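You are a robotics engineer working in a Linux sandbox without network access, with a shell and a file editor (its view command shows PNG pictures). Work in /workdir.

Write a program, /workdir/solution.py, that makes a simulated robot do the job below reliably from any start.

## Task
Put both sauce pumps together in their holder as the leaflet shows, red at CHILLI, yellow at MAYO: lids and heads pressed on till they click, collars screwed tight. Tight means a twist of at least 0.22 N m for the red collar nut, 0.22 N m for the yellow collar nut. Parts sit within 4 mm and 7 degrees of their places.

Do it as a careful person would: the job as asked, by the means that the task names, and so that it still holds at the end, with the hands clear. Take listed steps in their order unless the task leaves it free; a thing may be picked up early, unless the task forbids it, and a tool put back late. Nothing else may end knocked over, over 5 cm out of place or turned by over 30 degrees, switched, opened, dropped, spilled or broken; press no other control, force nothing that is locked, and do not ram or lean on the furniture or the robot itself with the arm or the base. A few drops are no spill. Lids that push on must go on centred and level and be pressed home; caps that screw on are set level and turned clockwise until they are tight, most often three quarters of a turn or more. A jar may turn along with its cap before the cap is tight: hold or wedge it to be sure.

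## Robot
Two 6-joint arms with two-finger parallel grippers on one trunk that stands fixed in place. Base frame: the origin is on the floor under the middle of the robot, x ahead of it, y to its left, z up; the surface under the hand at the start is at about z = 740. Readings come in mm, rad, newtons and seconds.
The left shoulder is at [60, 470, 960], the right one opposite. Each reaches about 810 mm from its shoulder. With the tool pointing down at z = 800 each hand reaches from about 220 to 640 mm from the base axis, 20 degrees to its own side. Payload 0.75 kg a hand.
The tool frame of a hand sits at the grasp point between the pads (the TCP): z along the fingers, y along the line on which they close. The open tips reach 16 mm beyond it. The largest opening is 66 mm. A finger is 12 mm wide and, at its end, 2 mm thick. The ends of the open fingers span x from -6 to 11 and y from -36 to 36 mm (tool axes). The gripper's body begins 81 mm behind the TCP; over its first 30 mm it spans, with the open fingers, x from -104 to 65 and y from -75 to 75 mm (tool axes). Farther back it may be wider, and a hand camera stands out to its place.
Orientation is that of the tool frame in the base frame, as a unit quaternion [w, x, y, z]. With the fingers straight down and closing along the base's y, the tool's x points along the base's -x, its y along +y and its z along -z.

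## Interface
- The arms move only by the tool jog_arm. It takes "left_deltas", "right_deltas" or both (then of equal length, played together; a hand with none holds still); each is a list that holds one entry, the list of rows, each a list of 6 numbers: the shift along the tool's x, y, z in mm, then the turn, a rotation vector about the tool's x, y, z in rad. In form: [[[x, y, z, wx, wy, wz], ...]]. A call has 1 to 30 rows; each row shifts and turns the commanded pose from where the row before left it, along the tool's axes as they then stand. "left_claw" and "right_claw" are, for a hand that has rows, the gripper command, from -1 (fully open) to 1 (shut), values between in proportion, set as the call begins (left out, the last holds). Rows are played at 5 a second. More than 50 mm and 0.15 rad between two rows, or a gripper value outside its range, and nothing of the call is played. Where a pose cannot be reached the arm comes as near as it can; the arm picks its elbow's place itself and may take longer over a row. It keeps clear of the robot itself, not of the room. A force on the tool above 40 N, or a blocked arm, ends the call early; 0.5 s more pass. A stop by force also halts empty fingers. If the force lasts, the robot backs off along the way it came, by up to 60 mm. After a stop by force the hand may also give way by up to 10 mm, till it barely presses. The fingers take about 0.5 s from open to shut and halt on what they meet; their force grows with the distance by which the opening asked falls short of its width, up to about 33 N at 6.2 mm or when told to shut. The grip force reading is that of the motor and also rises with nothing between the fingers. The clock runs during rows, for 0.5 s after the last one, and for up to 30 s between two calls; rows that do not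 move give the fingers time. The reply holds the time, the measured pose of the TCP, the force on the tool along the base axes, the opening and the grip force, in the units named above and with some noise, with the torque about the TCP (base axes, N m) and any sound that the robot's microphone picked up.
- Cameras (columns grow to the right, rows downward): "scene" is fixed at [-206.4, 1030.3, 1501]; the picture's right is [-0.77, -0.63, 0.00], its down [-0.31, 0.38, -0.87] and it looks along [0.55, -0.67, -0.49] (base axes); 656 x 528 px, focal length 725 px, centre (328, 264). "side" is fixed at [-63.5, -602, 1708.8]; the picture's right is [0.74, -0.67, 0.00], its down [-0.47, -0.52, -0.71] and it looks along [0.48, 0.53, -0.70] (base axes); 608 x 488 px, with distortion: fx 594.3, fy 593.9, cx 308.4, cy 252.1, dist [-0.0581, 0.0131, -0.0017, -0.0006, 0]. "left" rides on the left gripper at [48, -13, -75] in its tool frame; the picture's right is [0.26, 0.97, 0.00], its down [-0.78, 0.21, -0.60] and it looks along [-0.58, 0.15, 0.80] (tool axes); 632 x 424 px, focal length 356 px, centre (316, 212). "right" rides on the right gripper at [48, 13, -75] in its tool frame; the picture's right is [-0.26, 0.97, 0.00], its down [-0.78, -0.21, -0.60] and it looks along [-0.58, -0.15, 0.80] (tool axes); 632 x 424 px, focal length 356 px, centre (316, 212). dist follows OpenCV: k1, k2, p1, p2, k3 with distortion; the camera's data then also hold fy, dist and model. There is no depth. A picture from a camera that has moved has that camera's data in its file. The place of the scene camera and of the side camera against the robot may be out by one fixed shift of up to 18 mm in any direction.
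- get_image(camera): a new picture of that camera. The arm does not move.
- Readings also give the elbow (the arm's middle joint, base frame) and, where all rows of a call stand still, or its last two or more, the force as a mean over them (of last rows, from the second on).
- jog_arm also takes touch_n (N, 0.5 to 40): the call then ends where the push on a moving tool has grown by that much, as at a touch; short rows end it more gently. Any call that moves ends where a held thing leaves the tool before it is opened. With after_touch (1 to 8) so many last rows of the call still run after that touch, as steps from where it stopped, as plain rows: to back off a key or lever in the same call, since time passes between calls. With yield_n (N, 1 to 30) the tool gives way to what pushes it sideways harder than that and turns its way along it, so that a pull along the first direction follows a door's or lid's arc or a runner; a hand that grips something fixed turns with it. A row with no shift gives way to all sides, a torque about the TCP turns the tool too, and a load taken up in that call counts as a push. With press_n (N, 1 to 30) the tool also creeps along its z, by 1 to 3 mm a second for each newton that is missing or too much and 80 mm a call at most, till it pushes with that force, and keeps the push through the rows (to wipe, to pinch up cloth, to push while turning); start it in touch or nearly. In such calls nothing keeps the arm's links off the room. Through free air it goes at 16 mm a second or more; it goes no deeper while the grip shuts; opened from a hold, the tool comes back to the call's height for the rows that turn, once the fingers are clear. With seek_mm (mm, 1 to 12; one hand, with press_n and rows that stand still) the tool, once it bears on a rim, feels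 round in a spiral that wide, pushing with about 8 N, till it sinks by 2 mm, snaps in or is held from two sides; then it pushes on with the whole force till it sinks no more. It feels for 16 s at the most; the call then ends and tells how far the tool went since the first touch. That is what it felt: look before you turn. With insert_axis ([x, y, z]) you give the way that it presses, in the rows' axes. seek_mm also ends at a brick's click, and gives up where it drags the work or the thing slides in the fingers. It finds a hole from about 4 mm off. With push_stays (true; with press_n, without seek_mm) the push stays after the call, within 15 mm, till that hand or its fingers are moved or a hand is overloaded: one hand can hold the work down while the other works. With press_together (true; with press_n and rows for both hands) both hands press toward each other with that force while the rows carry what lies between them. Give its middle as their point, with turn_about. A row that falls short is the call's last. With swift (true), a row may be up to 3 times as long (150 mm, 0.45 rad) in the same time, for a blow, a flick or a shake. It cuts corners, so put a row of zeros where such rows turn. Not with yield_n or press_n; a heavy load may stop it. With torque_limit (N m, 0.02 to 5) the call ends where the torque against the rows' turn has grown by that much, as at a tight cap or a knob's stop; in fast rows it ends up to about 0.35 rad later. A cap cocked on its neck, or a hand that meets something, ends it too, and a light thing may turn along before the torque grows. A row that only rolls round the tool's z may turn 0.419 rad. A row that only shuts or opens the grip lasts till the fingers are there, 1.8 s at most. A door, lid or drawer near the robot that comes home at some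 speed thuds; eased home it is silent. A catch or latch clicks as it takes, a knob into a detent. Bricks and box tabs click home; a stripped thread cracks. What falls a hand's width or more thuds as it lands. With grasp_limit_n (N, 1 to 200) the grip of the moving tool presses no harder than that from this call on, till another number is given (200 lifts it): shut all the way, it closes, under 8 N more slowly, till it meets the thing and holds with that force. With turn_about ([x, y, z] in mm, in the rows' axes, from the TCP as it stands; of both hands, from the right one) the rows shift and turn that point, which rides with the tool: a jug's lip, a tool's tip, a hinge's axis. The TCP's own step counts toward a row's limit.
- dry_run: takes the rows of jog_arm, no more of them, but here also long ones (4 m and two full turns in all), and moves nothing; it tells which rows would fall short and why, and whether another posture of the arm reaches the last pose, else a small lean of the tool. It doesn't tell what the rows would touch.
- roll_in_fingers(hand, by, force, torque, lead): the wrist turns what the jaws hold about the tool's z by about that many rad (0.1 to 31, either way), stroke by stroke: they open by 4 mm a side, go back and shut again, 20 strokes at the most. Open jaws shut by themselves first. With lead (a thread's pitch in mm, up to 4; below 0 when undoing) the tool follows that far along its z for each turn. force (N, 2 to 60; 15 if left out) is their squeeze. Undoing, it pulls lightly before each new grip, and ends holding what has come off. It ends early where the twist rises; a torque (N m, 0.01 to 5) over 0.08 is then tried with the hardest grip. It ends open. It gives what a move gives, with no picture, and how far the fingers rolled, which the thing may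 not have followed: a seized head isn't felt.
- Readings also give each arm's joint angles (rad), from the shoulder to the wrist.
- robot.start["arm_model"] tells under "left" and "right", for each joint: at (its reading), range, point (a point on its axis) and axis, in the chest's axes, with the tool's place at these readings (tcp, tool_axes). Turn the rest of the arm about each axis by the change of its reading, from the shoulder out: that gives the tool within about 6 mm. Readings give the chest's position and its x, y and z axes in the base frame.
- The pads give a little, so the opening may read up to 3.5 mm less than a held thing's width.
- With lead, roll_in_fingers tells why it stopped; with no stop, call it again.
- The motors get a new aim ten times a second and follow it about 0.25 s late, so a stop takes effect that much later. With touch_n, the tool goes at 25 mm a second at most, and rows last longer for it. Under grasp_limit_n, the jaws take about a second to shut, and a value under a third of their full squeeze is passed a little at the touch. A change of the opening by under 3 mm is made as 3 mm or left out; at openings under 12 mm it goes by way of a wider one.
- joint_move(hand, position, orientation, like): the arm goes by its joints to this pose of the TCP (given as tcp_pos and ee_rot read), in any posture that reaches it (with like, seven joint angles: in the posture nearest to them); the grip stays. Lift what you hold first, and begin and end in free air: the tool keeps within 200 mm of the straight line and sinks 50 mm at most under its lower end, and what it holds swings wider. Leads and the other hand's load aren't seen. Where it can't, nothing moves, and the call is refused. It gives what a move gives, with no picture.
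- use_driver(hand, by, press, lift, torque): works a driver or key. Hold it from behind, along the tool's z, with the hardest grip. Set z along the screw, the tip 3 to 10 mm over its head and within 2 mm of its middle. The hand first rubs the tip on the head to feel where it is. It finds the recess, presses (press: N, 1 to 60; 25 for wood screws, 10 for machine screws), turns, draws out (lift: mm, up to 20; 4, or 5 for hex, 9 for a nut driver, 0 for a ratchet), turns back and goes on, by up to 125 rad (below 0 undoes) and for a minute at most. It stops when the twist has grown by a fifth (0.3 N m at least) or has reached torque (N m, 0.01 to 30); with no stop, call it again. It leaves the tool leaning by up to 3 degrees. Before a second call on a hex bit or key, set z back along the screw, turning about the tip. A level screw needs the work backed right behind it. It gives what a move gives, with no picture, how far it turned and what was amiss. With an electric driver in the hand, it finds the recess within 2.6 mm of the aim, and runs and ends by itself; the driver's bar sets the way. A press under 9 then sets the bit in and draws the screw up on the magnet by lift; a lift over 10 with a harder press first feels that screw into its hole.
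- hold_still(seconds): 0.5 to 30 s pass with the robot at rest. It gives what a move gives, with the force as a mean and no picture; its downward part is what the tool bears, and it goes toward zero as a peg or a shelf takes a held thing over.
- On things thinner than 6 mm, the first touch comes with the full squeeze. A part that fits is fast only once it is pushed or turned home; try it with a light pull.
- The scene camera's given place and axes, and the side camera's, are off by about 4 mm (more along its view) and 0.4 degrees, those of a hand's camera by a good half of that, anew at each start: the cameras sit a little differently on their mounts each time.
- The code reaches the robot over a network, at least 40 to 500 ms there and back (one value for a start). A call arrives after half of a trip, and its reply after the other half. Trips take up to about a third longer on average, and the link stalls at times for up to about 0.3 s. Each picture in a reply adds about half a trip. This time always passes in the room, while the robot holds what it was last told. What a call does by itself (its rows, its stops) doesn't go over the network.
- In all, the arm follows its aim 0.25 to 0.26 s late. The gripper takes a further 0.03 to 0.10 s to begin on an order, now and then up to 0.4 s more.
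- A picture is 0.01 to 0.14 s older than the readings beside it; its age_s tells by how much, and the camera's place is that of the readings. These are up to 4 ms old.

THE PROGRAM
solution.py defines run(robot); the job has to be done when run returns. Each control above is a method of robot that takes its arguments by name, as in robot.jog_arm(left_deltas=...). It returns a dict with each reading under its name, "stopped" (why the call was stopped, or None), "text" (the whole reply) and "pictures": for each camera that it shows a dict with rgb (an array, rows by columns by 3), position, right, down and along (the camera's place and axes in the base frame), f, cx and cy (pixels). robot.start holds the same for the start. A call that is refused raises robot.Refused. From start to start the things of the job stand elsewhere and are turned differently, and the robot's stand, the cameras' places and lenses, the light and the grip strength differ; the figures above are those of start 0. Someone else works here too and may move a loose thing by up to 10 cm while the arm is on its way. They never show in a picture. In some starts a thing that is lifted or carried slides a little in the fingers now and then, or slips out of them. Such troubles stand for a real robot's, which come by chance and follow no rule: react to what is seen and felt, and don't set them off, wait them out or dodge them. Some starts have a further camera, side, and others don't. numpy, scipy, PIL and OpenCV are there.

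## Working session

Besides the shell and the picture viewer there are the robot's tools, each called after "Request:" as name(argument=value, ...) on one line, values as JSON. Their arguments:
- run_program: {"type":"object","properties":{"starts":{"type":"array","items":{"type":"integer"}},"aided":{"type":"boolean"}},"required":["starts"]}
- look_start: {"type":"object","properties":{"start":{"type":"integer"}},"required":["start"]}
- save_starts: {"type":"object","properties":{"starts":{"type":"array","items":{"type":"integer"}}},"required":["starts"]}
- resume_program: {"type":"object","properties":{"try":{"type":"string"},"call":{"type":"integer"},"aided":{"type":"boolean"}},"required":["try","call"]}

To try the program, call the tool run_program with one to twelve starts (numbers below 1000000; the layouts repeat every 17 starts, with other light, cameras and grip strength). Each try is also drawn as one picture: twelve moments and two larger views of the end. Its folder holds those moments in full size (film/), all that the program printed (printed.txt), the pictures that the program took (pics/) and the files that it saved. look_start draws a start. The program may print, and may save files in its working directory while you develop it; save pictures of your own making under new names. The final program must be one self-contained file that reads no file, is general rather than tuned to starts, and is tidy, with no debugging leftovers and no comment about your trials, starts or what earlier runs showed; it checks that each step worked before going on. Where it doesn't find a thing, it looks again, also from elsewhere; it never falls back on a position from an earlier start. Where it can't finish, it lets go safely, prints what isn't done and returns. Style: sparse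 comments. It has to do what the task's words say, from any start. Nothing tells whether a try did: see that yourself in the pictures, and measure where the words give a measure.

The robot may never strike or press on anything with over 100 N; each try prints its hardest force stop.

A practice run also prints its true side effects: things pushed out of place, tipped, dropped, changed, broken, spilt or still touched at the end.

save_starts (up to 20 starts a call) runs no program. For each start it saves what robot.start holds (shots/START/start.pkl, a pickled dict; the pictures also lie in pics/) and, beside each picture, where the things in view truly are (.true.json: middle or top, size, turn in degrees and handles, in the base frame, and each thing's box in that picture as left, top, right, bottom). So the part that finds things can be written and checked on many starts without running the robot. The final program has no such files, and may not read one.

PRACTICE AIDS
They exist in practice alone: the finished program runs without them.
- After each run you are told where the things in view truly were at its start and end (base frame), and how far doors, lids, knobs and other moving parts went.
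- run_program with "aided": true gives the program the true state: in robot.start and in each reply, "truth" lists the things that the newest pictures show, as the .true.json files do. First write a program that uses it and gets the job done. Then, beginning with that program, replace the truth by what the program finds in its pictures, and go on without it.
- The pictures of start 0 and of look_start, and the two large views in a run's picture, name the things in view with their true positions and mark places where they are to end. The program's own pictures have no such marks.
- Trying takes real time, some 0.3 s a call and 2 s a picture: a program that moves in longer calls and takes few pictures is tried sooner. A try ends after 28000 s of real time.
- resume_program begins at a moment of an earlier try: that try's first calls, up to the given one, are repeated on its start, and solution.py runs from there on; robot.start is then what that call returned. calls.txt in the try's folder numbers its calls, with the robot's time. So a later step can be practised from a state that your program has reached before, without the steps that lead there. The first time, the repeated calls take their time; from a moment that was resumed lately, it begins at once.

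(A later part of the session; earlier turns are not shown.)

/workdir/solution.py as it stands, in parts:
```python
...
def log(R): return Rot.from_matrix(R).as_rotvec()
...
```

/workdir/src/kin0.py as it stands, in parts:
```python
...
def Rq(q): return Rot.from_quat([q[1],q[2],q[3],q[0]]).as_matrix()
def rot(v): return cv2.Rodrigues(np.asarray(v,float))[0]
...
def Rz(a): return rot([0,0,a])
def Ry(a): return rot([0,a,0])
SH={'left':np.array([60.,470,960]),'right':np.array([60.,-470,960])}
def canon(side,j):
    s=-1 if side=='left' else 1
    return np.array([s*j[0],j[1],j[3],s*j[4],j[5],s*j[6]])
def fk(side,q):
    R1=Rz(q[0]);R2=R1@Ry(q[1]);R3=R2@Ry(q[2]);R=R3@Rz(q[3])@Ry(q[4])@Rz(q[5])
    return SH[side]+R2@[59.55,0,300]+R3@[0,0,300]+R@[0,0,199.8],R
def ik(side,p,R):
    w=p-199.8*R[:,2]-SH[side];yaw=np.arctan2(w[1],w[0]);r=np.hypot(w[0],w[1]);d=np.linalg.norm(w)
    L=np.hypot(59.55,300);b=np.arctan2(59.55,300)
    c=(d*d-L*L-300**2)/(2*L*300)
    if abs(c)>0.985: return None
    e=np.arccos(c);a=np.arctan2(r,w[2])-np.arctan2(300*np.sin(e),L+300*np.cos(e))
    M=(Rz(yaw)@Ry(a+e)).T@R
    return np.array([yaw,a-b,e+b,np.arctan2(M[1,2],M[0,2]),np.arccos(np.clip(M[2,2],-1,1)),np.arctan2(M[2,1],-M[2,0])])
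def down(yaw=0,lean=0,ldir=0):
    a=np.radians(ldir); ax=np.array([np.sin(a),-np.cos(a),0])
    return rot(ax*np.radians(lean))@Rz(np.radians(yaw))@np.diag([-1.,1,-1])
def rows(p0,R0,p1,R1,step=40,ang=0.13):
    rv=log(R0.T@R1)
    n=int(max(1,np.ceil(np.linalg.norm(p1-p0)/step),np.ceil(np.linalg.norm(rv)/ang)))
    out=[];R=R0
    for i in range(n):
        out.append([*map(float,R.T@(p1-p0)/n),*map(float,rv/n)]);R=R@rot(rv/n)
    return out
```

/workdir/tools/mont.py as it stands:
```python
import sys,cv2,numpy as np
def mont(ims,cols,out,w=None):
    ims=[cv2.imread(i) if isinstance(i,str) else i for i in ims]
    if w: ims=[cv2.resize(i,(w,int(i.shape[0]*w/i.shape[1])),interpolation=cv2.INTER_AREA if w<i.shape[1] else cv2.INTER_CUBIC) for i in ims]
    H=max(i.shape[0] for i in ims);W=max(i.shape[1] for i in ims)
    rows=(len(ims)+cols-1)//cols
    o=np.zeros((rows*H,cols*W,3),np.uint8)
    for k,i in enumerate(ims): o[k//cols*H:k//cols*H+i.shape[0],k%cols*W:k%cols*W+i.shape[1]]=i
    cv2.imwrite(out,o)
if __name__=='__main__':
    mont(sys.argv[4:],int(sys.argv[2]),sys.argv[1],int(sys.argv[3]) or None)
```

```bash
cd /workdir; for d in runs/005*; do stat -c '%y %n' $d/solution.py $d/pics/000_left.png $d/log.pkl $d/film.png; done; python3 - <<'E'
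import sys,glob,cv2,pickle; sys.path.insert(0,'tools')
from mont import mont
L=pickle.load(open('runs/005_start2/log.pkl','rb'))
mont([L[i]['im']['rgb'][::-1,::-1,::-1] for i in range(0,90,8)],3,'view/a.png',632)
E
```

```text
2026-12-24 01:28:45.837729801 +0000 runs/005_start0/solution.py
1970-01-01 00:00:00.000000000 +0000 runs/005_start0/pics/000_left.png
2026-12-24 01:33:07.986940789 +0000 runs/005_start0/log.pkl
1970-01-01 00:00:00.000000000 +0000 runs/005_start0/film.png
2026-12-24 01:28:47.248011781 +0000 runs/005_start2/solution.py
1970-01-01 00:00:00.000000000 +0000 runs/005_start2/pics/000_left.png
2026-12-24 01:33:32.582939685 +0000 runs/005_start2/log.pkl
1970-01-01 00:00:00.000000000 +0000 runs/005_start2/film.png
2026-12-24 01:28:46.287352473 +0000 runs/005_start9/solution.py
1970-01-01 00:00:00.000000000 +0000 runs/005_start9/pics/000_left.png
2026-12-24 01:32:53.878941423 +0000 runs/005_start9/log.pkl
1970-01-01 00:00:00.000000000 +0000 runs/005_start9/film.png
```

View /workdir/view/a.png

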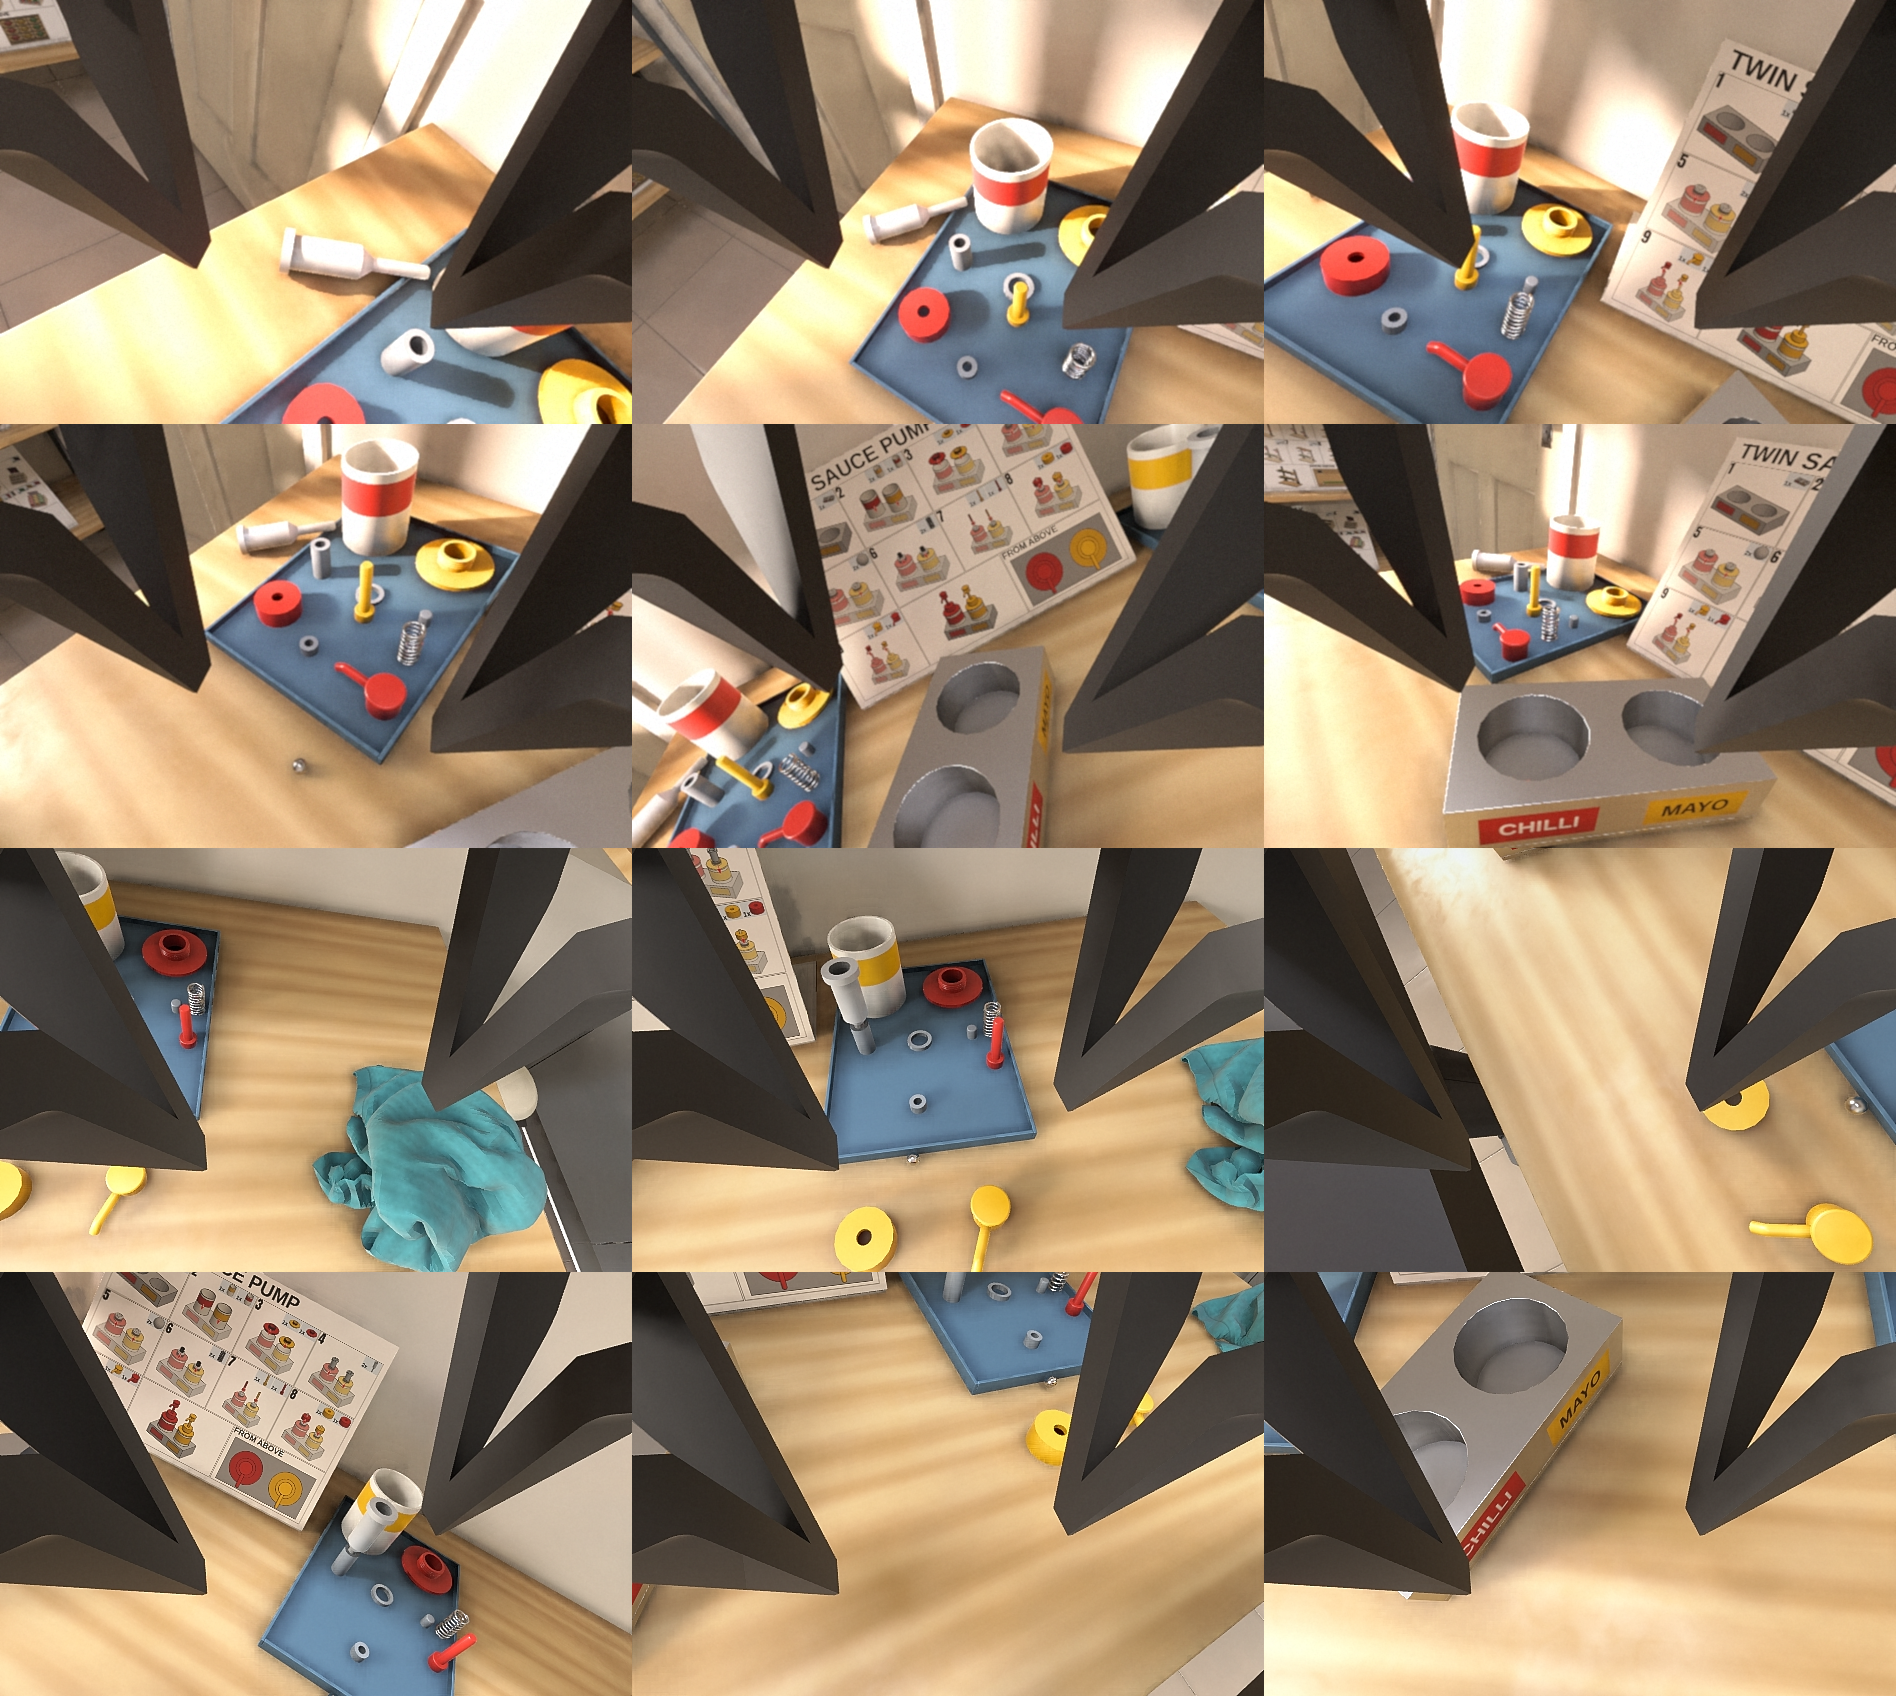

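```bash
cd /workdir; cat > tools/sfm.py <<'E'
import sys; sys.path.insert(0,'src')
from kin0 import *
from scipy.optimize import least_squares
np.set_printoptions(suppress=True,linewidth=160)
def prep(run):
    L=pickle.load(open(f'runs/{run}/log.pkl','rb'))
    sift=cv2.SIFT_create(1200,contrastThreshold=0.02)
    V=[]
    for h in SH:
        G=np.array([l['im']['rgb'].mean(2) for l in L if l['h']==h])
        m=(np.percentile(G,70,axis=0)>75).astype(np.uint8); m=cv2.erode(m,np.ones((13,13),np.uint8))
        for l in L:
            if l['h']!=h: continue
            im=l['im'];g=cv2.cvtColor(im['rgb'],cv2.COLOR_RGB2GRAY)
            k,d=sift.detectAndCompute(g,m)
            if d is None: k,d=[],np.zeros((0,128),np.float32)
            x=(np.array([a.pt for a in k]).reshape(-1,2)+0.5-0.25-[316,212])/356
            V.append(dict(h=h,x=np.c_[x,np.ones(len(x))],d=np.sqrt(d/(d.sum(1,keepdims=True)+1e-6)),C=im['position'],R=np.array([im['right'],im['down'],im['along']]).T,q=canon(h,l['r'][h+'_joint angles']),p=np.array(l['r'][h+'_tcp_pos']),Rt=Rq(l['r'][h+'_ee_rot']),cmd=l['cmd']))
    M=[]
    for i in range(len(V)):
        for j in range(i):
            a,b=V[i],V[j]
            if len(a['d'])<10 or len(b['d'])<10: continue
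            S=a['d']@b['d'].T;k=S.argmax(1);s=np.partition(S,-2,axis=1)[:,-2:];D=np.sqrt(np.maximum(2-2*s,0))
            ok=np.where((D[:,1]<0.75*D[:,0])&(S.argmax(0)[k]==np.arange(len(k))))[0]
            if len(ok)<12: continue
            u=a['x'][ok]@a['R'].T;v=b['x'][k[ok]]@b['R'].T;t=b['C']-a['C']
            n=np.cross(t,u);e=np.abs((n*v).sum(1))/np.linalg.norm(n,axis=1)/np.linalg.norm(v,axis=1)
            ok=ok[e<0.15]
            if len(ok)<12: continue
            E,mk=cv2.findEssentialMat(a['x'][ok,:2],b['x'][k[ok],:2],np.eye(3),cv2.RANSAC,0.99,1/356)
            if mk is None: continue
            ok=ok[mk.ravel()>0]
            if len(ok)>=12: M.append((i,j,ok,k[ok]))
    for v in V: del v['d']
    pickle.dump((V,M),open(f'runs/{run}/sfm.pkl','wb'))
    return V,M
if __name__=='__main__':
  for run in sys.argv[1:]:
    V,M=prep(run);print(run,len(M),sum(len(m[2]) for m in M))
    for h in SH:
        e=np.array([np.r_[v['Rt'].T@(v['p']-fk(h,v['q'])[0]),np.degrees(log(fk(h,v['q'])[1].T@v['Rt'])),v['Rt'].T@(v['C']-v['p']),log(v['Rt'].T@v['R'])] for v in V if v['h']==h]);print(e.mean(0).round(4),e.std(0).round(3))
        e=np.array([v['q']-ik(h,*v['cmd']) for v in V if v['h']==h]);print('q-cmd',np.degrees(e.mean(0)).round(2),np.degrees(e.std(0)).round(2),np.degrees(abs(e).max(0)).round(2))
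E
time python3 tools/sfm.py 005_start0 005_start2 005_start9
```

```text
005_start0 1081 32831
[ -0.0779  -0.0425  -0.092    0.0027  -0.0434  -0.0529  47.8539 -12.7338 -75.9255  -0.542   -0.4178   1.2636] [0.229 0.213 0.296 0.052 0.07  0.062 0.226 0.247 0.171 0.001 0.002 0.001]
q-cmd [ 0.27  0.58 -0.27 -0.47  0.2   0.11] [0.33 0.96 1.75 0.42 0.87 0.44] [0.94 4.26 8.8  1.08 4.58 1.07]
[ -0.1302   0.0636  -0.1515  -0.0163  -0.0702   0.0505  47.5686  12.9105 -74.9953  -0.4467  -0.5808   1.759 ] [0.239 0.299 0.339 0.065 0.072 0.057 0.231 0.187 0.182 0.002 0.001 0.001]
q-cmd [ 0.31  0.6   0.71 -1.13 -0.14  0.29] [0.34 0.69 0.89 0.29 0.43 0.52] [1.08 2.01 2.65 1.86 1.26 1.51]
005_start2 1255 46402
[ -0.0832  -0.0814  -0.0063   0.013   -0.0312  -0.0478  47.5333 -12.9153 -75.9166  -0.5433  -0.4187   1.2653] [0.262 0.257 0.314 0.065 0.073 0.062 0.326 0.298 0.295 0.001 0.001 0.001]
q-cmd [ 0.46  0.96 -1.13 -0.42  0.52 -0.12] [1.6  3.64 4.7  1.91 2.5  5.7 ] [10.85 24.6  30.07  9.05 16.61 30.53]
[ -0.0384  -0.0093  -0.015   -0.0102  -0.0338   0.0451  47.9507  12.681  -75.0551  -0.4479  -0.5824   1.7603] [0.275 0.284 0.333 0.059 0.059 0.06  0.175 0.201 0.181 0.001 0.001 0.001]
q-cmd [-0.16 -0.    0.32  0.4   0.01 -0.27] [0.32 0.53 0.55 0.38 0.32 0.44] [0.96 1.06 1.41 1.22 0.96 1.18]
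005_start9 1257 43319
[ -0.0749  -0.0733  -0.0548   0.0005  -0.048   -0.0355  47.747  -12.761  -75.6692  -0.5429  -0.4187   1.2639] [0.252 0.292 0.332 0.051 0.065 0.068 0.21  0.251 0.189 0.001 0.001 0.001]
q-cmd [ 0.45  0.76 -0.7  -0.3   0.2   0.25] [1.47 3.59 4.31 2.01 1.8  5.65] [10.05 24.2  28.18 11.35 11.51 31.12]
[ -0.0608  -0.051   -0.0088  -0.0155  -0.0272   0.0512  47.7317  12.8946 -74.999   -0.4473  -0.5826   1.7591] [0.288 0.319 0.34  0.053 0.076 0.052 0.215 0.182 0.175 0.001 0.001 0.001]
q-cmd [ 0.1   0.05  0.16 -0.31 -0.03  0.03] [0.27 0.89 1.16 0.45 0.58 0.41] [0.62 4.22 6.41 1.14 3.19 1.  ]
real	1m13.788s
user	2m5.521s
sys	0m4.515s
```

```bash
cd /workdir; cat > /tmp/a.py <<'E'
import sys; sys.path.insert(0,'src')
from kin0 import *
np.set_printoptions(suppress=True,linewidth=160)
for run in ('005_start0','005_start9'):
    L=pickle.load(open(f'runs/{run}/log.pkl','rb'))
    for i,l in enumerate(L):
        h=l['h'];r=l['r'];q=canon(h,r[h+'_joint angles']);qc=ik(h,*l['cmd'])
        ex=[t for t in r['text'].split('\n') if not t.startswith(('time','left_','right_','chest','left joints','right joints'))]
        if ex or (abs(q-qc).max()>0.06): print(i,h,np.degrees(qc).round(0),np.degrees(q-qc).round(1),(r[h+'_tcp_pos']-l['cmd'][0]).round(0),r['stopped'],ex)
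E
python3 /tmp/a.py | cut -c1-400 | head -30
cat > tools/ba.py <<'E'
import sys; sys.path.insert(0,'src')
from kin0 import *
from scipy.optimize import least_squares
np.set_printoptions(suppress=True,linewidth=160,precision=2)
def chain(side,q):
    R1=Rz(q[0]);R2=R1@Ry(q[1]);R3=R2@Ry(q[2]);R4=R3@Rz(q[3]);R=R4@Ry(q[4])@Rz(q[5])
    s=SH[side];e=s+R2@[59.55,0,300];w=e+R3@[0,0,300]
    P=np.array([s,s,e,w,w,w]);A=np.array([[0,0,1],R1[:,1],R1[:,1],R3[:,2],R4[:,1],R[:,2]])
    ms=[(0.79,s+R2@[20,0,205],1),(0.73,e+R3@[0,0,185],2),(0.75,w+R@[-10,0,100],5)]
    tau=np.zeros(6)
    for m,c,n in ms: tau[:n+1]+=(np.cross(c-P,[0,0,-9.81*m])*A).sum(1)[:n+1]/1000
    return P,A,tau
def poses(V,th,mode):
    out=[]
    for v in V:
        t=th[:18] if v['h']=='left' else th[18:36]
        dq=np.radians(t[:6]+t[6:12]*v['tau'])
        p0,R0=v['fk'];p1,R1=fk(v['h'],v['q']+dq);D=R1@R0.T
        out.append((p1+D@(v['C']-p0)+R1@t[12:15],D@v['R']@rot(np.radians(t[15:18]))))
    return out
def epi(V,I,J,XA,XB,PS):
    C=np.array([p[0] for p in PS]);R=np.array([p[1] for p in PS])
    u=np.einsum('nij,nj->ni',R[I],XA);v=np.einsum('nij,nj->ni',R[J],XB);t=C[J]-C[I]
    n=np.cross(t,u);m=np.cross(t,v)
    a=np.einsum('nji,nj->ni',R[J],n)[:,:2];b=np.einsum('nji,nj->ni',R[I],m)[:,:2]
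    return (n*v).sum(1)/np.sqrt((a**2).sum(1)+(b**2).sum(1))*356
def load(run):
    V,M=pickle.load(open(f'runs/{run}/sfm.pkl','rb'))
    for v in V: v['tau']=chain(v['h'],v['q'])[2];v['fk']=fk(v['h'],v['q'])
    M=[(i,j,a[::max(1,len(a)//15)],b[::max(1,len(a)//15)]) for i,j,a,b in M]
    I=np.concatenate([[i]*len(a) for i,j,a,b in M]);J=np.concatenate([[j]*len(a) for i,j,a,b in M])
    XA=np.concatenate([V[i]['x'][a] for i,j,a,b in M]);XB=np.concatenate([V[j]['x'][b] for i,j,a,b in M])
    return V,I,J,XA,XB
if __name__=='__main__':
  for run in sys.argv[1:]:
    V,I,J,XA,XB=load(run)
    th=np.zeros(36);sg=np.tile([3]*6+[5]*6+[3]*3+[1]*3,2)
    for fs in (8,2,0.5):
        r=least_squares(lambda t:np.r_[epi(V,I,J,XA,XB,poses(V,t,0)),t/sg*0.5],th,loss='cauchy',f_scale=fs,max_nfev=15);th=r.x
    print(run,np.percentile(abs(r.fun),[50,75,90]));print(th.reshape(2,18))
    pickle.dump(th,open(f'runs/{run}/th.pkl','wb'))
E
time python3 tools/ba.py 005_start0 005_start2 005_start9
```

```text
35 left [-55.  58.  27. -10. 107. -42.] [ 0.1  2.  -3.5  0.1  1.7 -0.7] [ 2. -1. -2.] None []
39 left [-54.  40.  30.  14. 106.  24.] [ 0.5  2.8 -4.5 -0.   2.3  0.6] [ 5. -0. -3.] None []
43 left [-49.  65.  24.   5.  67.  11.] [ 0.3  4.3 -8.8 -0.2  4.6 -0.2] [5. 1. 1.] None []
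35 left [-55.  58.  27. -10. 107. -42.] [ 0.2  2.  -3.9  0.3  1.8 -0.9] [ 4. -1.  0.] None []
43 left [-49.  65.  24.   5.  67.  11.] [  1.    0.5  -5.6  -6.2  11.5 -21.5] [-21.  11.  16.] None ['left hand out of reach, approached as far as the arm can: row 11 (row 11: the arm is stretched; short by 6.0 mm and 0.07 rad)']
44 left [-58.  41.  43. -13.  84. -43.] [ 10.1  24.2 -28.2  11.3  -2.6  31.1] [164.  25. -94.] None ['left hand out of reach, approached as far as the arm can: row 1 (row 1: the arm is stretched; short by 19.0 mm and 0.087 rad)']
88 right [ 50.  58.  25.  15. 104.  35.] [ 0.   4.2 -6.4 -0.8  3.2  0.2] [  5.  -1. -10.] None []
005_start0 [0.24 0.52 1.46]
[[-0.1  -0.38  0.21 -0.64  0.56  4.64  0.    0.01 -0.03  0.07  0.12 -0.04 -0.84 -2.14 -1.88  0.11  3.1  -4.3 ]
 [ 0.06 -0.19  0.16 -1.32  1.76 -6.06 -0.   -0.01  0.01 -0.05  0.01 -1.05  1.03  3.28 -0.02 -0.18 -2.57  3.61]]
005_start2 [0.23 0.49 1.17]
[[ 0.26  0.4  -0.07 -0.58  1.12 -1.16  0.   -0.01 -0.01 -0.13 -0.08  0.37 -1.53  0.05 -1.28  0.04  0.34 -0.79]
 [-0.47  0.13  0.01  1.33  0.5  -1.57 -0.   -0.    0.04 -0.13 -0.18 -0.91  0.36  0.7  -2.46 -0.01  0.02  0.27]]
005_start9 [0.3  0.65 2.41]
[[ 0.96 -0.14 -0.29 -1.28 -0.62 -5.57 -0.   -0.   -0.03  0.19  0.11  0.58  2.73  1.5   2.6  -0.24 -1.91  2.57]
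 [-1.57  0.16 -0.41  4.95 -0.88 -1.03  0.   -0.   -0.16 -0.17  0.08 -0.47  3.39  2.48 -3.9  -0.16 -0.82  1.1 ]]
real	0m52.653s
user	1m5.204s
sys	0m0.431s
```

```bash
cd /workdir; cat > tools/ba2.py <<'E'
from ba import *
for run in sys.argv[1:]:
    V,I,J,XA,XB=load(run);th=pickle.load(open(f'runs/{run}/th.pkl','rb'))
    PS=poses(V,th,0);n=len(V);x=np.zeros((n,6))
    def ap(x): return [(p[0]+d[:3],rot(np.radians(d[3:]))@p[1]) for p,d in zip(PS,x)]
    import scipy.sparse as sp
    for it in range(8):
        P=ap(x);r=epi(V,I,J,XA,XB,P);rr=[];cc=[];vv=[]
        for k in range(6):
            d=np.zeros(6);d[k]=1e-3;Q=ap(x+d)
            for (A,B,K) in ((I+n,J,I),(I,J+n,J)):
                vv.append((epi(V,A,B,XA,XB,P+Q)-r)/1e-3);rr.append(np.arange(len(r)));cc.append(K*6+k)
        Jm=sp.csr_matrix((np.concatenate(vv),(np.concatenate(rr),np.concatenate(cc))),shape=(len(r),6*n))
        w=1/(1+(r/0.6)**2)**2/0.6**2;pr=np.tile([1/4]*3+[1/1]*3,n)
        H=(Jm.T@sp.diags(w)@Jm).toarray()+np.diag(pr)
        x-=np.linalg.solve(H,Jm.T@(w*r)+pr*x.ravel()).reshape(n,6)
    print(run,np.percentile(abs(r),[50,75,90]))
    for i,v in enumerate(V):
        c=((I==i)|(J==i)).sum()
        if c<600: continue
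        P,A,tau=chain(v['h'],v['q']);Jq=np.r_[np.cross(A,PS[i][0]-P).T*np.pi/180,A.T]
        if run==sys.argv[1]:print(i,c,x[i],np.linalg.solve(Jq,x[i]),tau[3:])
    print(np.std([x[i] for i in range(n) if ((I==i)|(J==i)).sum()>600],0))
E
python3 tools/ba2.py 005_start9 005_start0 005_start2
```

```text
005_start9 [0.21 0.5  2.41]
1 704 [ 0.72 -0.17 -0.76 -0.14  0.06 -0.12] [ 0.03  0.17 -0.03 -0.24 -0.08  0.22] [0.03 0.33 0.03]
9 603 [ 0.19 -0.48 -0.18  0.01 -0.   -0.1 ] [-0.06  0.1  -0.03 -0.   -0.07  0.02] [-0.22  0.35 -0.02]
10 862 [ 0.98  0.83 -0.39 -0.1   0.03 -0.22] [ 0.29  0.25 -0.08 -0.21  0.11  0.56] [ 0.32  0.16 -0.04]
13 671 [ 0.41 -0.15  0.44 -0.05  0.08 -0.15] [-0.02  0.15 -0.3  -0.05  0.26  0.01] [ 0.38 -0.02 -0.03]
14 891 [ 0.71  0.36 -0.37 -0.09  0.02 -0.14] [ 0.16  0.1  -0.02 -0.14 -0.04  0.32] [ 0.18  0.16 -0.  ]
15 754 [ 0.54 -0.1   0.44 -0.04  0.05 -0.12] [ 0.05  0.08 -0.17 -0.1   0.12  0.2 ] [0.07 0.17 0.01]
16 663 [ 0.38  0.39 -1.13 -0.1  -0.1  -0.25] [ 0.11  0.05  0.17 -0.2  -0.37  0.43] [-0.07  0.33 -0.02]
17 881 [ 0.4   0.25  0.09 -0.05  0.03 -0.17] [ 0.04  0.1  -0.15 -0.05  0.13  0.17] [ 0.28  0.03 -0.02]
19 758 [ 0.67  0.2   0.59 -0.09  0.05 -0.15] [ 0.19  0.03 -0.14 -0.28  0.01  0.46] [-0.13  0.32  0.01]
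20 782 [-0.46 -0.53  0.03 -0.05  0.05 -0.06] [-0.07 -0.03  0.04 -0.07  0.01 -0.01] [ 0.1   0.25 -0.  ]
21 927 [ 0.42  1.03 -0.94 -0.12 -0.09 -0.2 ] [ 0.12 -0.12  0.33  0.   -0.41  0.26] [-0.14  0.09  0.01]
22 734 [ 0.26 -0.29 -1.07 -0.01 -0.13 -0.22] [-0.05  0.1   0.03  0.05 -0.23  0.19] [ 0.08  0.04 -0.01]
26 807 [ 0.95 -0.18  0.14 -0.03  0.15 -0.17] [ 0.04  0.73 -1.37 -0.1   0.76  0.13] [ 0.05 -0.1  -0.01]
27 875 [-0.7   0.32  0.29 -0.11  0.03 -0.11] [ 0.01 -0.3   0.49 -0.14 -0.22  0.11] [ 0.04  0.34 -0.  ]
28 955 [ 0.09  0.67  0.55 -0.11  0.08 -0.16] [ 0.13 -0.05 -0.   -0.25  0.22  0.35] [ 0.23  0.24 -0.03]
31 787 [-0.2   0.28  0.69 -0.1   0.05 -0.21] [ 0.03 -0.13  0.11 -0.16 -0.05  0.28] [-0.11  0.19  0.  ]
32 929 [-0.08  0.94  0.47 -0.08  0.03 -0.13] [ 0.04 -0.31  0.43 -0.05 -0.24  0.06] [-0.37 -0.02  0.03]
33 655 [-0.56  0.5  -0.42 -0.14 -0.03 -0.16] [ 0.04 -0.19  0.4  -0.18 -0.21  0.31] [ 0.3   0.23 -0.02]
39 866 [-0.27  1.43  0.68 -0.13  0.1  -0.18] [ 0.09 -0.68  1.1  -0.21 -0.5   0.09] [-0.13  0.1   0.02]
41 894 [-0.69  1.75  0.47 -0.11  0.06 -0.26] [ 0.07 -0.81  1.43 -0.14 -0.72  0.19] [-0.19  0.1   0.  ]
54 819 [ 0.68  0.51 -0.1  -0.    0.07  0.16] [ 0.08  0.2  -0.24 -0.    0.13 -0.05] [-0.25  0.    0.03]
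59 871 [ 0.53  0.42 -0.09  0.03  0.03  0.1 ] [ 0.02  0.15 -0.14  0.04  0.02 -0.07] [-0.07  0.15  0.01]
60 953 [ 0.34  0.02 -0.04  0.06  0.05  0.16] [-0.05  0.09 -0.08  0.17  0.05 -0.27] [-0.09  0.31  0.01]
61 899 [-0.55  0.43 -0.89  0.07 -0.09  0.06] [ 0.06 -0.19  0.46  0.04 -0.37 -0.09] [-0.23  0.13  0.  ]
63 875 [-1.03  0.16 -0.69  0.08 -0.11  0.03] [ 0.07 -0.34  0.68  0.02 -0.47  0.01] [-0.1   0.05  0.01]
68 885 [0.51 0.07 0.36 0.04 0.13 0.07] [-0.03  0.17 -0.3   0.1   0.25  0.01] [-0.26  0.17  0.03]
69 1028 [ 0.06 -0.84 -0.23  0.06 -0.    0.13] [-0.08 -0.13  0.22  0.05 -0.12 -0.22] [-0.07  0.1   0.01]
71 626 [-0.28 -0.44 -0.16  0.04 -0.03  0.15] [-0.04 -0.06  0.13  0.05 -0.04 -0.22] [-0.17  0.14  0.02]
72 959 [-0.14 -1.13 -0.51  0.08 -0.02  0.17] [-0.06 -0.24  0.41  0.02 -0.32 -0.09] [ 0.37  0.04 -0.03]
73 875 [-0.51 -0.99  0.3   0.09  0.04  0.04] [-0.06 -0.35  0.55  0.08 -0.21 -0.12] [-0.16  0.1   0.02]
74 976 [-0.21 -1.07  0.47  0.11  0.03  0.17] [-0.05 -0.28  0.33  0.07 -0.22 -0.16] [ 0.3   0.1  -0.03]
75 803 [ 0.05  0.13  0.52  0.04  0.14 -0.17] [-0.01  0.09 -0.25  0.08  0.22  0.21] [-0.07  0.18  0.02]
76 1027 [-0.03 -1.19 -0.1   0.08  0.    0.12] [-0.1  -0.23  0.34  0.06 -0.17 -0.22] [-0.01  0.08  0.  ]
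77 707 [ 0.16  0.62  0.78 -0.03  0.19  0.01] [ 0.04  0.29 -0.65  0.1   0.5   0.2 ] [-0.22 -0.02  0.02]
78 919 [-0.14 -0.75 -0.13  0.02  0.01  0.11] [-0.07 -0.11  0.17  0.11 -0.07 -0.23] [0.05 0.31 0.03]
79 943 [-0.65 -1.34 -0.36  0.05 -0.11  0.12] [-0.01 -0.35  0.63 -0.04 -0.37 -0.15] [0.02 0.14 0.01]
81 973 [-1.63 -1.11 -0.44  0.14 -0.   -0.12] [ 0.04 -1.33  2.58  0.07 -1.35  0.26] [ 0.05  0.17 -0.  ]
83 820 [-0.2  -1.35 -0.02  0.09 -0.13  0.19] [-0.01 -0.29  0.48 -0.14 -0.35 -0.02] [ 0.23  0.13 -0.02]
85 1013 [-0.33 -0.54  0.5   0.09 -0.04  0.14] [-0.03 -0.16  0.2   0.23 -0.12 -0.33] [0.02 0.44 0.04]
86 784 [-1.08 -2.16 -0.67  0.13 -0.07 -0.06] [-0.02 -1.48  2.89 -0.04 -1.55 -0.15] [-0.01  0.02  0.  ]
87 840 [-0.27 -1.56  0.75  0.05  0.01  0.13] [-0.05 -0.38  0.48  0.08 -0.2  -0.13] [ 0.28  0.34 -0.  ]
[0.57 0.84 0.53 0.08 0.07 0.15]
005_start0 [0.19 0.47 1.37]
[0.44 0.39 0.66 0.04 0.11 0.06]
005_start2 [0.19 0.42 1.11]
[0.44 0.54 0.49 0.06 0.08 0.05]
```

```bash
cd /workdir; cat > exp/fric.py <<'E'
def quat(R):
    q=Rot.from_matrix(R).as_quat();return [float(q[3]),*map(float,q[:3])]
def seven(h,q):
    s=-1 if h=='left' else 1
    return [float(x) for x in (s*q[0],q[1],0,q[2],s*q[3],q[4],s*q[5])]
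def run(robot):
    s=robot.start; L=[];P={}
    def sync(h,p,R):
        p=np.array(p,float)
        r=robot.joint_move(hand=h,position=list(map(float,p)),orientation=quat(R),like=seven(h,ik(h,p,R)));P[h]=(p,R)
        print('sync',r['time'],np.degrees(canon(h,r[h+'_joint angles'])-ik(h,p,R)).round(2),r['text'].split('\n')[-1][:100]);return r
    def go(h,p,R,z=0,**k):
        rr=rows(*P[h],np.array(p,float),R)+[[0]*6]*z;P[h]=(np.array(p,float),R)
        while rr: r=robot.jog_arm(**{h+'_deltas':[rr[:30]]},**k);rr=rr[30:]
        return r
    for k,(pl,pr) in enumerate([(((360,120,900),down(-30)),((400,-400,900),down())),(((640,330,950),down(0,30,-10)),((480,-20,900),down(40,30,45)))]):
        sync('left',*pl);sync('left',*pl);sync('right',*pr)
        q0={h:ik(h,*P[h]) for h in P}
        for a in np.r_[np.arange(0,1.3,.2),np.arange(1.1,-1.25,-.1),np.arange(-1.1,1.25,.1)]:
            kw={}
            for h in P:
                p,R=fk(h,q0[h]+np.radians(a)*np.array([1,1,-1,1,1,1]));kw[h+'_deltas']=[rows(*P[h],p,R)];P[h]=(p,R)
            r=robot.jog_arm(**kw);r.pop('truth',0);L.append(dict(k=k,a=a,q0=q0,r=r))
    pickle.dump(L,open('log.pkl','wb'));L=[]
    go('right',(330,-300,1050),down());go('left',(380,150,1000),down())
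    go('right',(380,-40,1030),down(90,53,90),3)
    for yaw,c in ((0,-1),(-90,-1),(-90,1)):
        r=go('left',(380,150,1000),down(yaw),3,left_claw=c)
        L.append(dict(r=r,im=robot.get_image(camera='right')['pictures']['right']))
    print(r['left_gripper_width'],r['left_grip_force']);robot.get_image(camera='left')
    pickle.dump(L,open('log2.pkl','wb'))
E
cat src/kin0.py exp/fric.py > solution.py
```

```text
(no output)
```

Request:
run_program(starts=[0,9], aided=true)

```text
start 0: the program ran to its end; ended at 124 s after 126 calls; force stops 0; side effects: none; picture: runs/006_start0/film.png
truly, at the start (base frame, mm): twin pump holder middle [480.0, 108.0, 767.0], turned 151.0 degrees; red banded jar middle [717.0, 480.0, 803.0], turned 92.0 degrees; pump barrel middle [616.0, 485.0, 812.0], turned -90.0 degrees; valve ball middle [440.0, 281.0, 747.0], turned 23.0 degrees; return spring middle [609.0, 365.0, 772.0], turned 12.0 degrees; red plunger middle [624.0, -144.0, 778.0], turned 7.0 degrees; yellow banded jar middle [711.0, -219.0, 803.0], turned -90.0 degrees; pump barrel middle [625.0, -251.0, 769.0], turned -33.0 degrees; valve ball middle [488.0, -230.0, 755.0], turned 167.0 degrees; return spring middle [584.0, -372.0, 772.0], turned 57.0 degrees; yellow plunger middle [616.0, 415.0, 786.0], turned -90.0 degrees; red jar lid middle [711.0, -331.0, 762.0], turned -90.0 degrees; red collar nut middle [516.0, 483.0, 759.0], turned -90.0 degrees; red spout head middle [340.0, 312.0, 753.0], turned -114.0 degrees; yellow jar lid middle [711.0, 359.0, 762.0], turned -90.0 degrees; yellow collar nut middle [336.0, -182.0, 751.0], turned -171.0 degrees
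truly, at the end (base frame, mm): twin pump holder middle [480.0, 108.0, 767.0], turned 151.0 degrees; red banded jar middle [717.0, 480.0, 803.0], turned 92.0 degrees; pump barrel middle [616.0, 485.0, 812.0], turned -90.0 degrees; valve ball middle [440.0, 281.0, 747.0], turned 23.0 degrees; return spring middle [609.0, 365.0, 772.0], turned 12.0 degrees; red plunger middle [624.0, -144.0, 778.0], turned 7.0 degrees; yellow banded jar middle [711.0, -219.0, 803.0], turned -90.0 degrees; pump barrel middle [625.0, -251.0, 769.0], turned -33.0 degrees; valve ball middle [488.0, -230.0, 755.0], turned 167.0 degrees; return spring middle [584.0, -372.0, 772.0], turned 57.0 degrees; yellow plunger middle [616.0, 415.0, 786.0], turned -90.0 degrees; red jar lid middle [711.0, -331.0, 762.0], turned -90.0 degrees; red collar nut middle [516.0, 483.0, 759.0], turned -90.0 degrees; red spout head middle [340.0, 312.0, 753.0], turned -114.0 degrees; yellow jar lid middle [711.0, 359.0, 762.0], turned -90.0 degrees; yellow collar nut middle [336.0, -182.0, 751.0], turned -171.0 degrees
sync 1.4 [-0.22  0.34  0.1  -0.    0.22 -0.43] chest axes: [[1.0, 0.0, 0.0], [0.0, 1.0, 0.0], [0.0, 0.0, 1.0]]
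sync 2.3 [-0.22  0.34  0.21 -0.   -0.01 -0.31] chest axes: [[1.0, 0.0, 0.0], [0.0, 1.0, 0.0], [0.0, 0.0, 1.0]]
sync 4.2 [-0.46  0.33 -0.06  0.17  0.21 -0.75] chest axes: [[1.0, 0.0, 0.0], [0.0, 1.0, 0.0], [0.0, 0.0, 1.0]]
sync 54.4 [ 0.19  0.6   1.03  0.19  0.55 -0.32] chest axes: [[1.0, 0.0001, 0.0], [-0.0001, 1.0, 0.0], [0.0, 0.0, 1.0]]
sync 55.3 [ 0.19  0.66  0.75  0.19  0.55 -0.32] chest axes: [[1.0, 0.0, 0.0], [0.0, 1.0, 0.0], [0.0, 0.0, 1.0]]
sync 57.0 [0.03 0.47 1.13 0.13 0.38 0.1 ] chest axes: [[1.0, 0.0001, 0.0], [-0.0001, 1.0, 0.0], [0.0, 0.0, 1.0]]
0.0 26.1

start 9: the program ran to its end; ended at 111 s after 126 calls; force stops 0; side effects: none; picture: runs/006_start9/film.png
truly, at the start (base frame, mm): twin pump holder middle [543.0, -69.0, 767.0], turned -91.0 degrees; red banded jar middle [692.0, 395.0, 803.0], turned -87.0 degrees; pump barrel middle [597.0, 404.0, 812.0], turned -87.0 degrees; valve ball middle [465.0, 138.0, 747.0], turned -159.0 degrees; return spring middle [608.0, 239.0, 772.0], turned 89.0 degrees; red plunger middle [567.0, -447.0, 786.0], turned -29.0 degrees; yellow banded jar middle [711.0, -319.0, 803.0], turned -90.0 degrees; pump barrel middle [595.0, -279.0, 764.0], turned -27.0 degrees; valve ball middle [542.0, -342.0, 755.0], turned 16.0 degrees; return spring middle [619.0, -474.0, 772.0], turned -62.0 degrees; yellow plunger middle [564.0, 335.0, 786.0], turned -15.0 degrees; red jar lid middle [711.0, -431.0, 762.0], turned -90.0 degrees; red collar nut middle [481.0, 409.0, 759.0], turned 179.0 degrees; red spout head middle [454.0, 287.0, 761.0], turned -105.0 degrees; yellow jar lid middle [697.0, 283.0, 762.0], turned -87.0 degrees; yellow collar nut middle [299.0, -344.0, 751.0], turned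 5.0 degrees
truly, at the end (base frame, mm): twin pump holder middle [543.0, -69.0, 767.0], turned -91.0 degrees; red banded jar middle [692.0, 395.0, 803.0], turned -87.0 degrees; pump barrel middle [597.0, 404.0, 812.0], turned -87.0 degrees; valve ball middle [465.0, 138.0, 747.0], turned -159.0 degrees; return spring middle [608.0, 239.0, 772.0], turned 89.0 degrees; red plunger middle [567.0, -447.0, 786.0], turned -29.0 degrees; yellow banded jar middle [711.0, -319.0, 803.0], turned -90.0 degrees; pump barrel middle [595.0, -279.0, 764.0], turned -27.0 degrees; valve ball middle [542.0, -342.0, 755.0], turned 16.0 degrees; return spring middle [619.0, -474.0, 772.0], turned -62.0 degrees; yellow plunger middle [564.0, 335.0, 786.0], turned -15.0 degrees; red jar lid middle [711.0, -431.0, 762.0], turned -90.0 degrees; red collar nut middle [481.0, 409.0, 759.0], turned 179.0 degrees; red spout head middle [454.0, 287.0, 761.0], turned -105.0 degrees; yellow jar lid middle [697.0, 283.0, 762.0], turned -87.0 degrees; yellow collar nut middle [299.0, -344.0, 751.0], turned 5.0 degrees
sync 1.2 [-0.22  0.51 -0.02 -0.    0.39 -0.6 ] chest axes: [[1.0, 0.0, 0.0], [0.0, 1.0, 0.0], [0.0, 0.0, 1.0]]
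sync 2.0 [-0.22  0.51  0.38  0.11 -0.3  -0.43] chest axes: [[1.0, 0.0, 0.0], [0.0, 1.0, 0.0], [0.0, 0.0, 1.0]]
sync 3.4 [ 0.34  1.42 -0.06 -0.11  0.1   0.17] chest axes: [[1.0, 0.0, 0.0], [0.0, 1.0, 0.0], [0.0, 0.0, 1.0]]
sync 48.7 [ 0.19  0.49  1.26  0.19  0.27 -0.43] chest axes: [[1.0, 0.0, 0.0], [0.0, 1.0, 0.0], [0.0, 0.0, 1.0]]
sync 49.5 [ 0.19  0.49  1.03  0.19  0.27 -0.43] chest axes: [[1.0, 0.0, 0.0], [0.0, 1.0, 0.0], [0.0, 0.0, 1.0]]
sync 51.1 [ 0.03  0.47  1.24  0.25  0.21 -0.13] chest axes: [[1.0, 0.0, 0.0], [0.0, 1.0, 0.0], [0.0, 0.0, 1.0]]
0.0 25.9
```

```bash
cd /workdir; cat > /tmp/a.py <<'E'
import sys,glob; sys.path.insert(0,'src');sys.path.insert(0,'tools')
from kin0 import *
from mont import mont
ims=[]
for d in sorted(glob.glob('runs/006*')):
    L=pickle.load(open(d+'/log.pkl','rb'))
    for h in SH:
      for j in range(6):
        im=np.full((280,280,3),255,np.uint8);cv2.line(im,(0,280),(280,0),(200,200,200));cv2.rectangle(im,(0,0),(279,279),(0,0,0))
        for k,c in ((0,(255,0,0)),(1,(0,0,255))):
            sg=[1,1,-1,1,1,1][j]
            pts=np.array([(140+100*l['a']*sg,140-100*np.degrees(canon(h,l['r'][h+'_joint angles'])-l['q0'][h])[j]) for l in L if l['k']==k]).astype(np.int32)
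            cv2.polylines(im,[pts],False,c,1,cv2.LINE_AA)
        ims.append(im)
mont(ims,6,'view/a.png')
f=sorted(glob.glob('runs/006_start0/pics/*.png'))[4:]
mont(f,2,'view/b.png',800)
E
python3 /tmp/a.py
```

```text
(no output)
```

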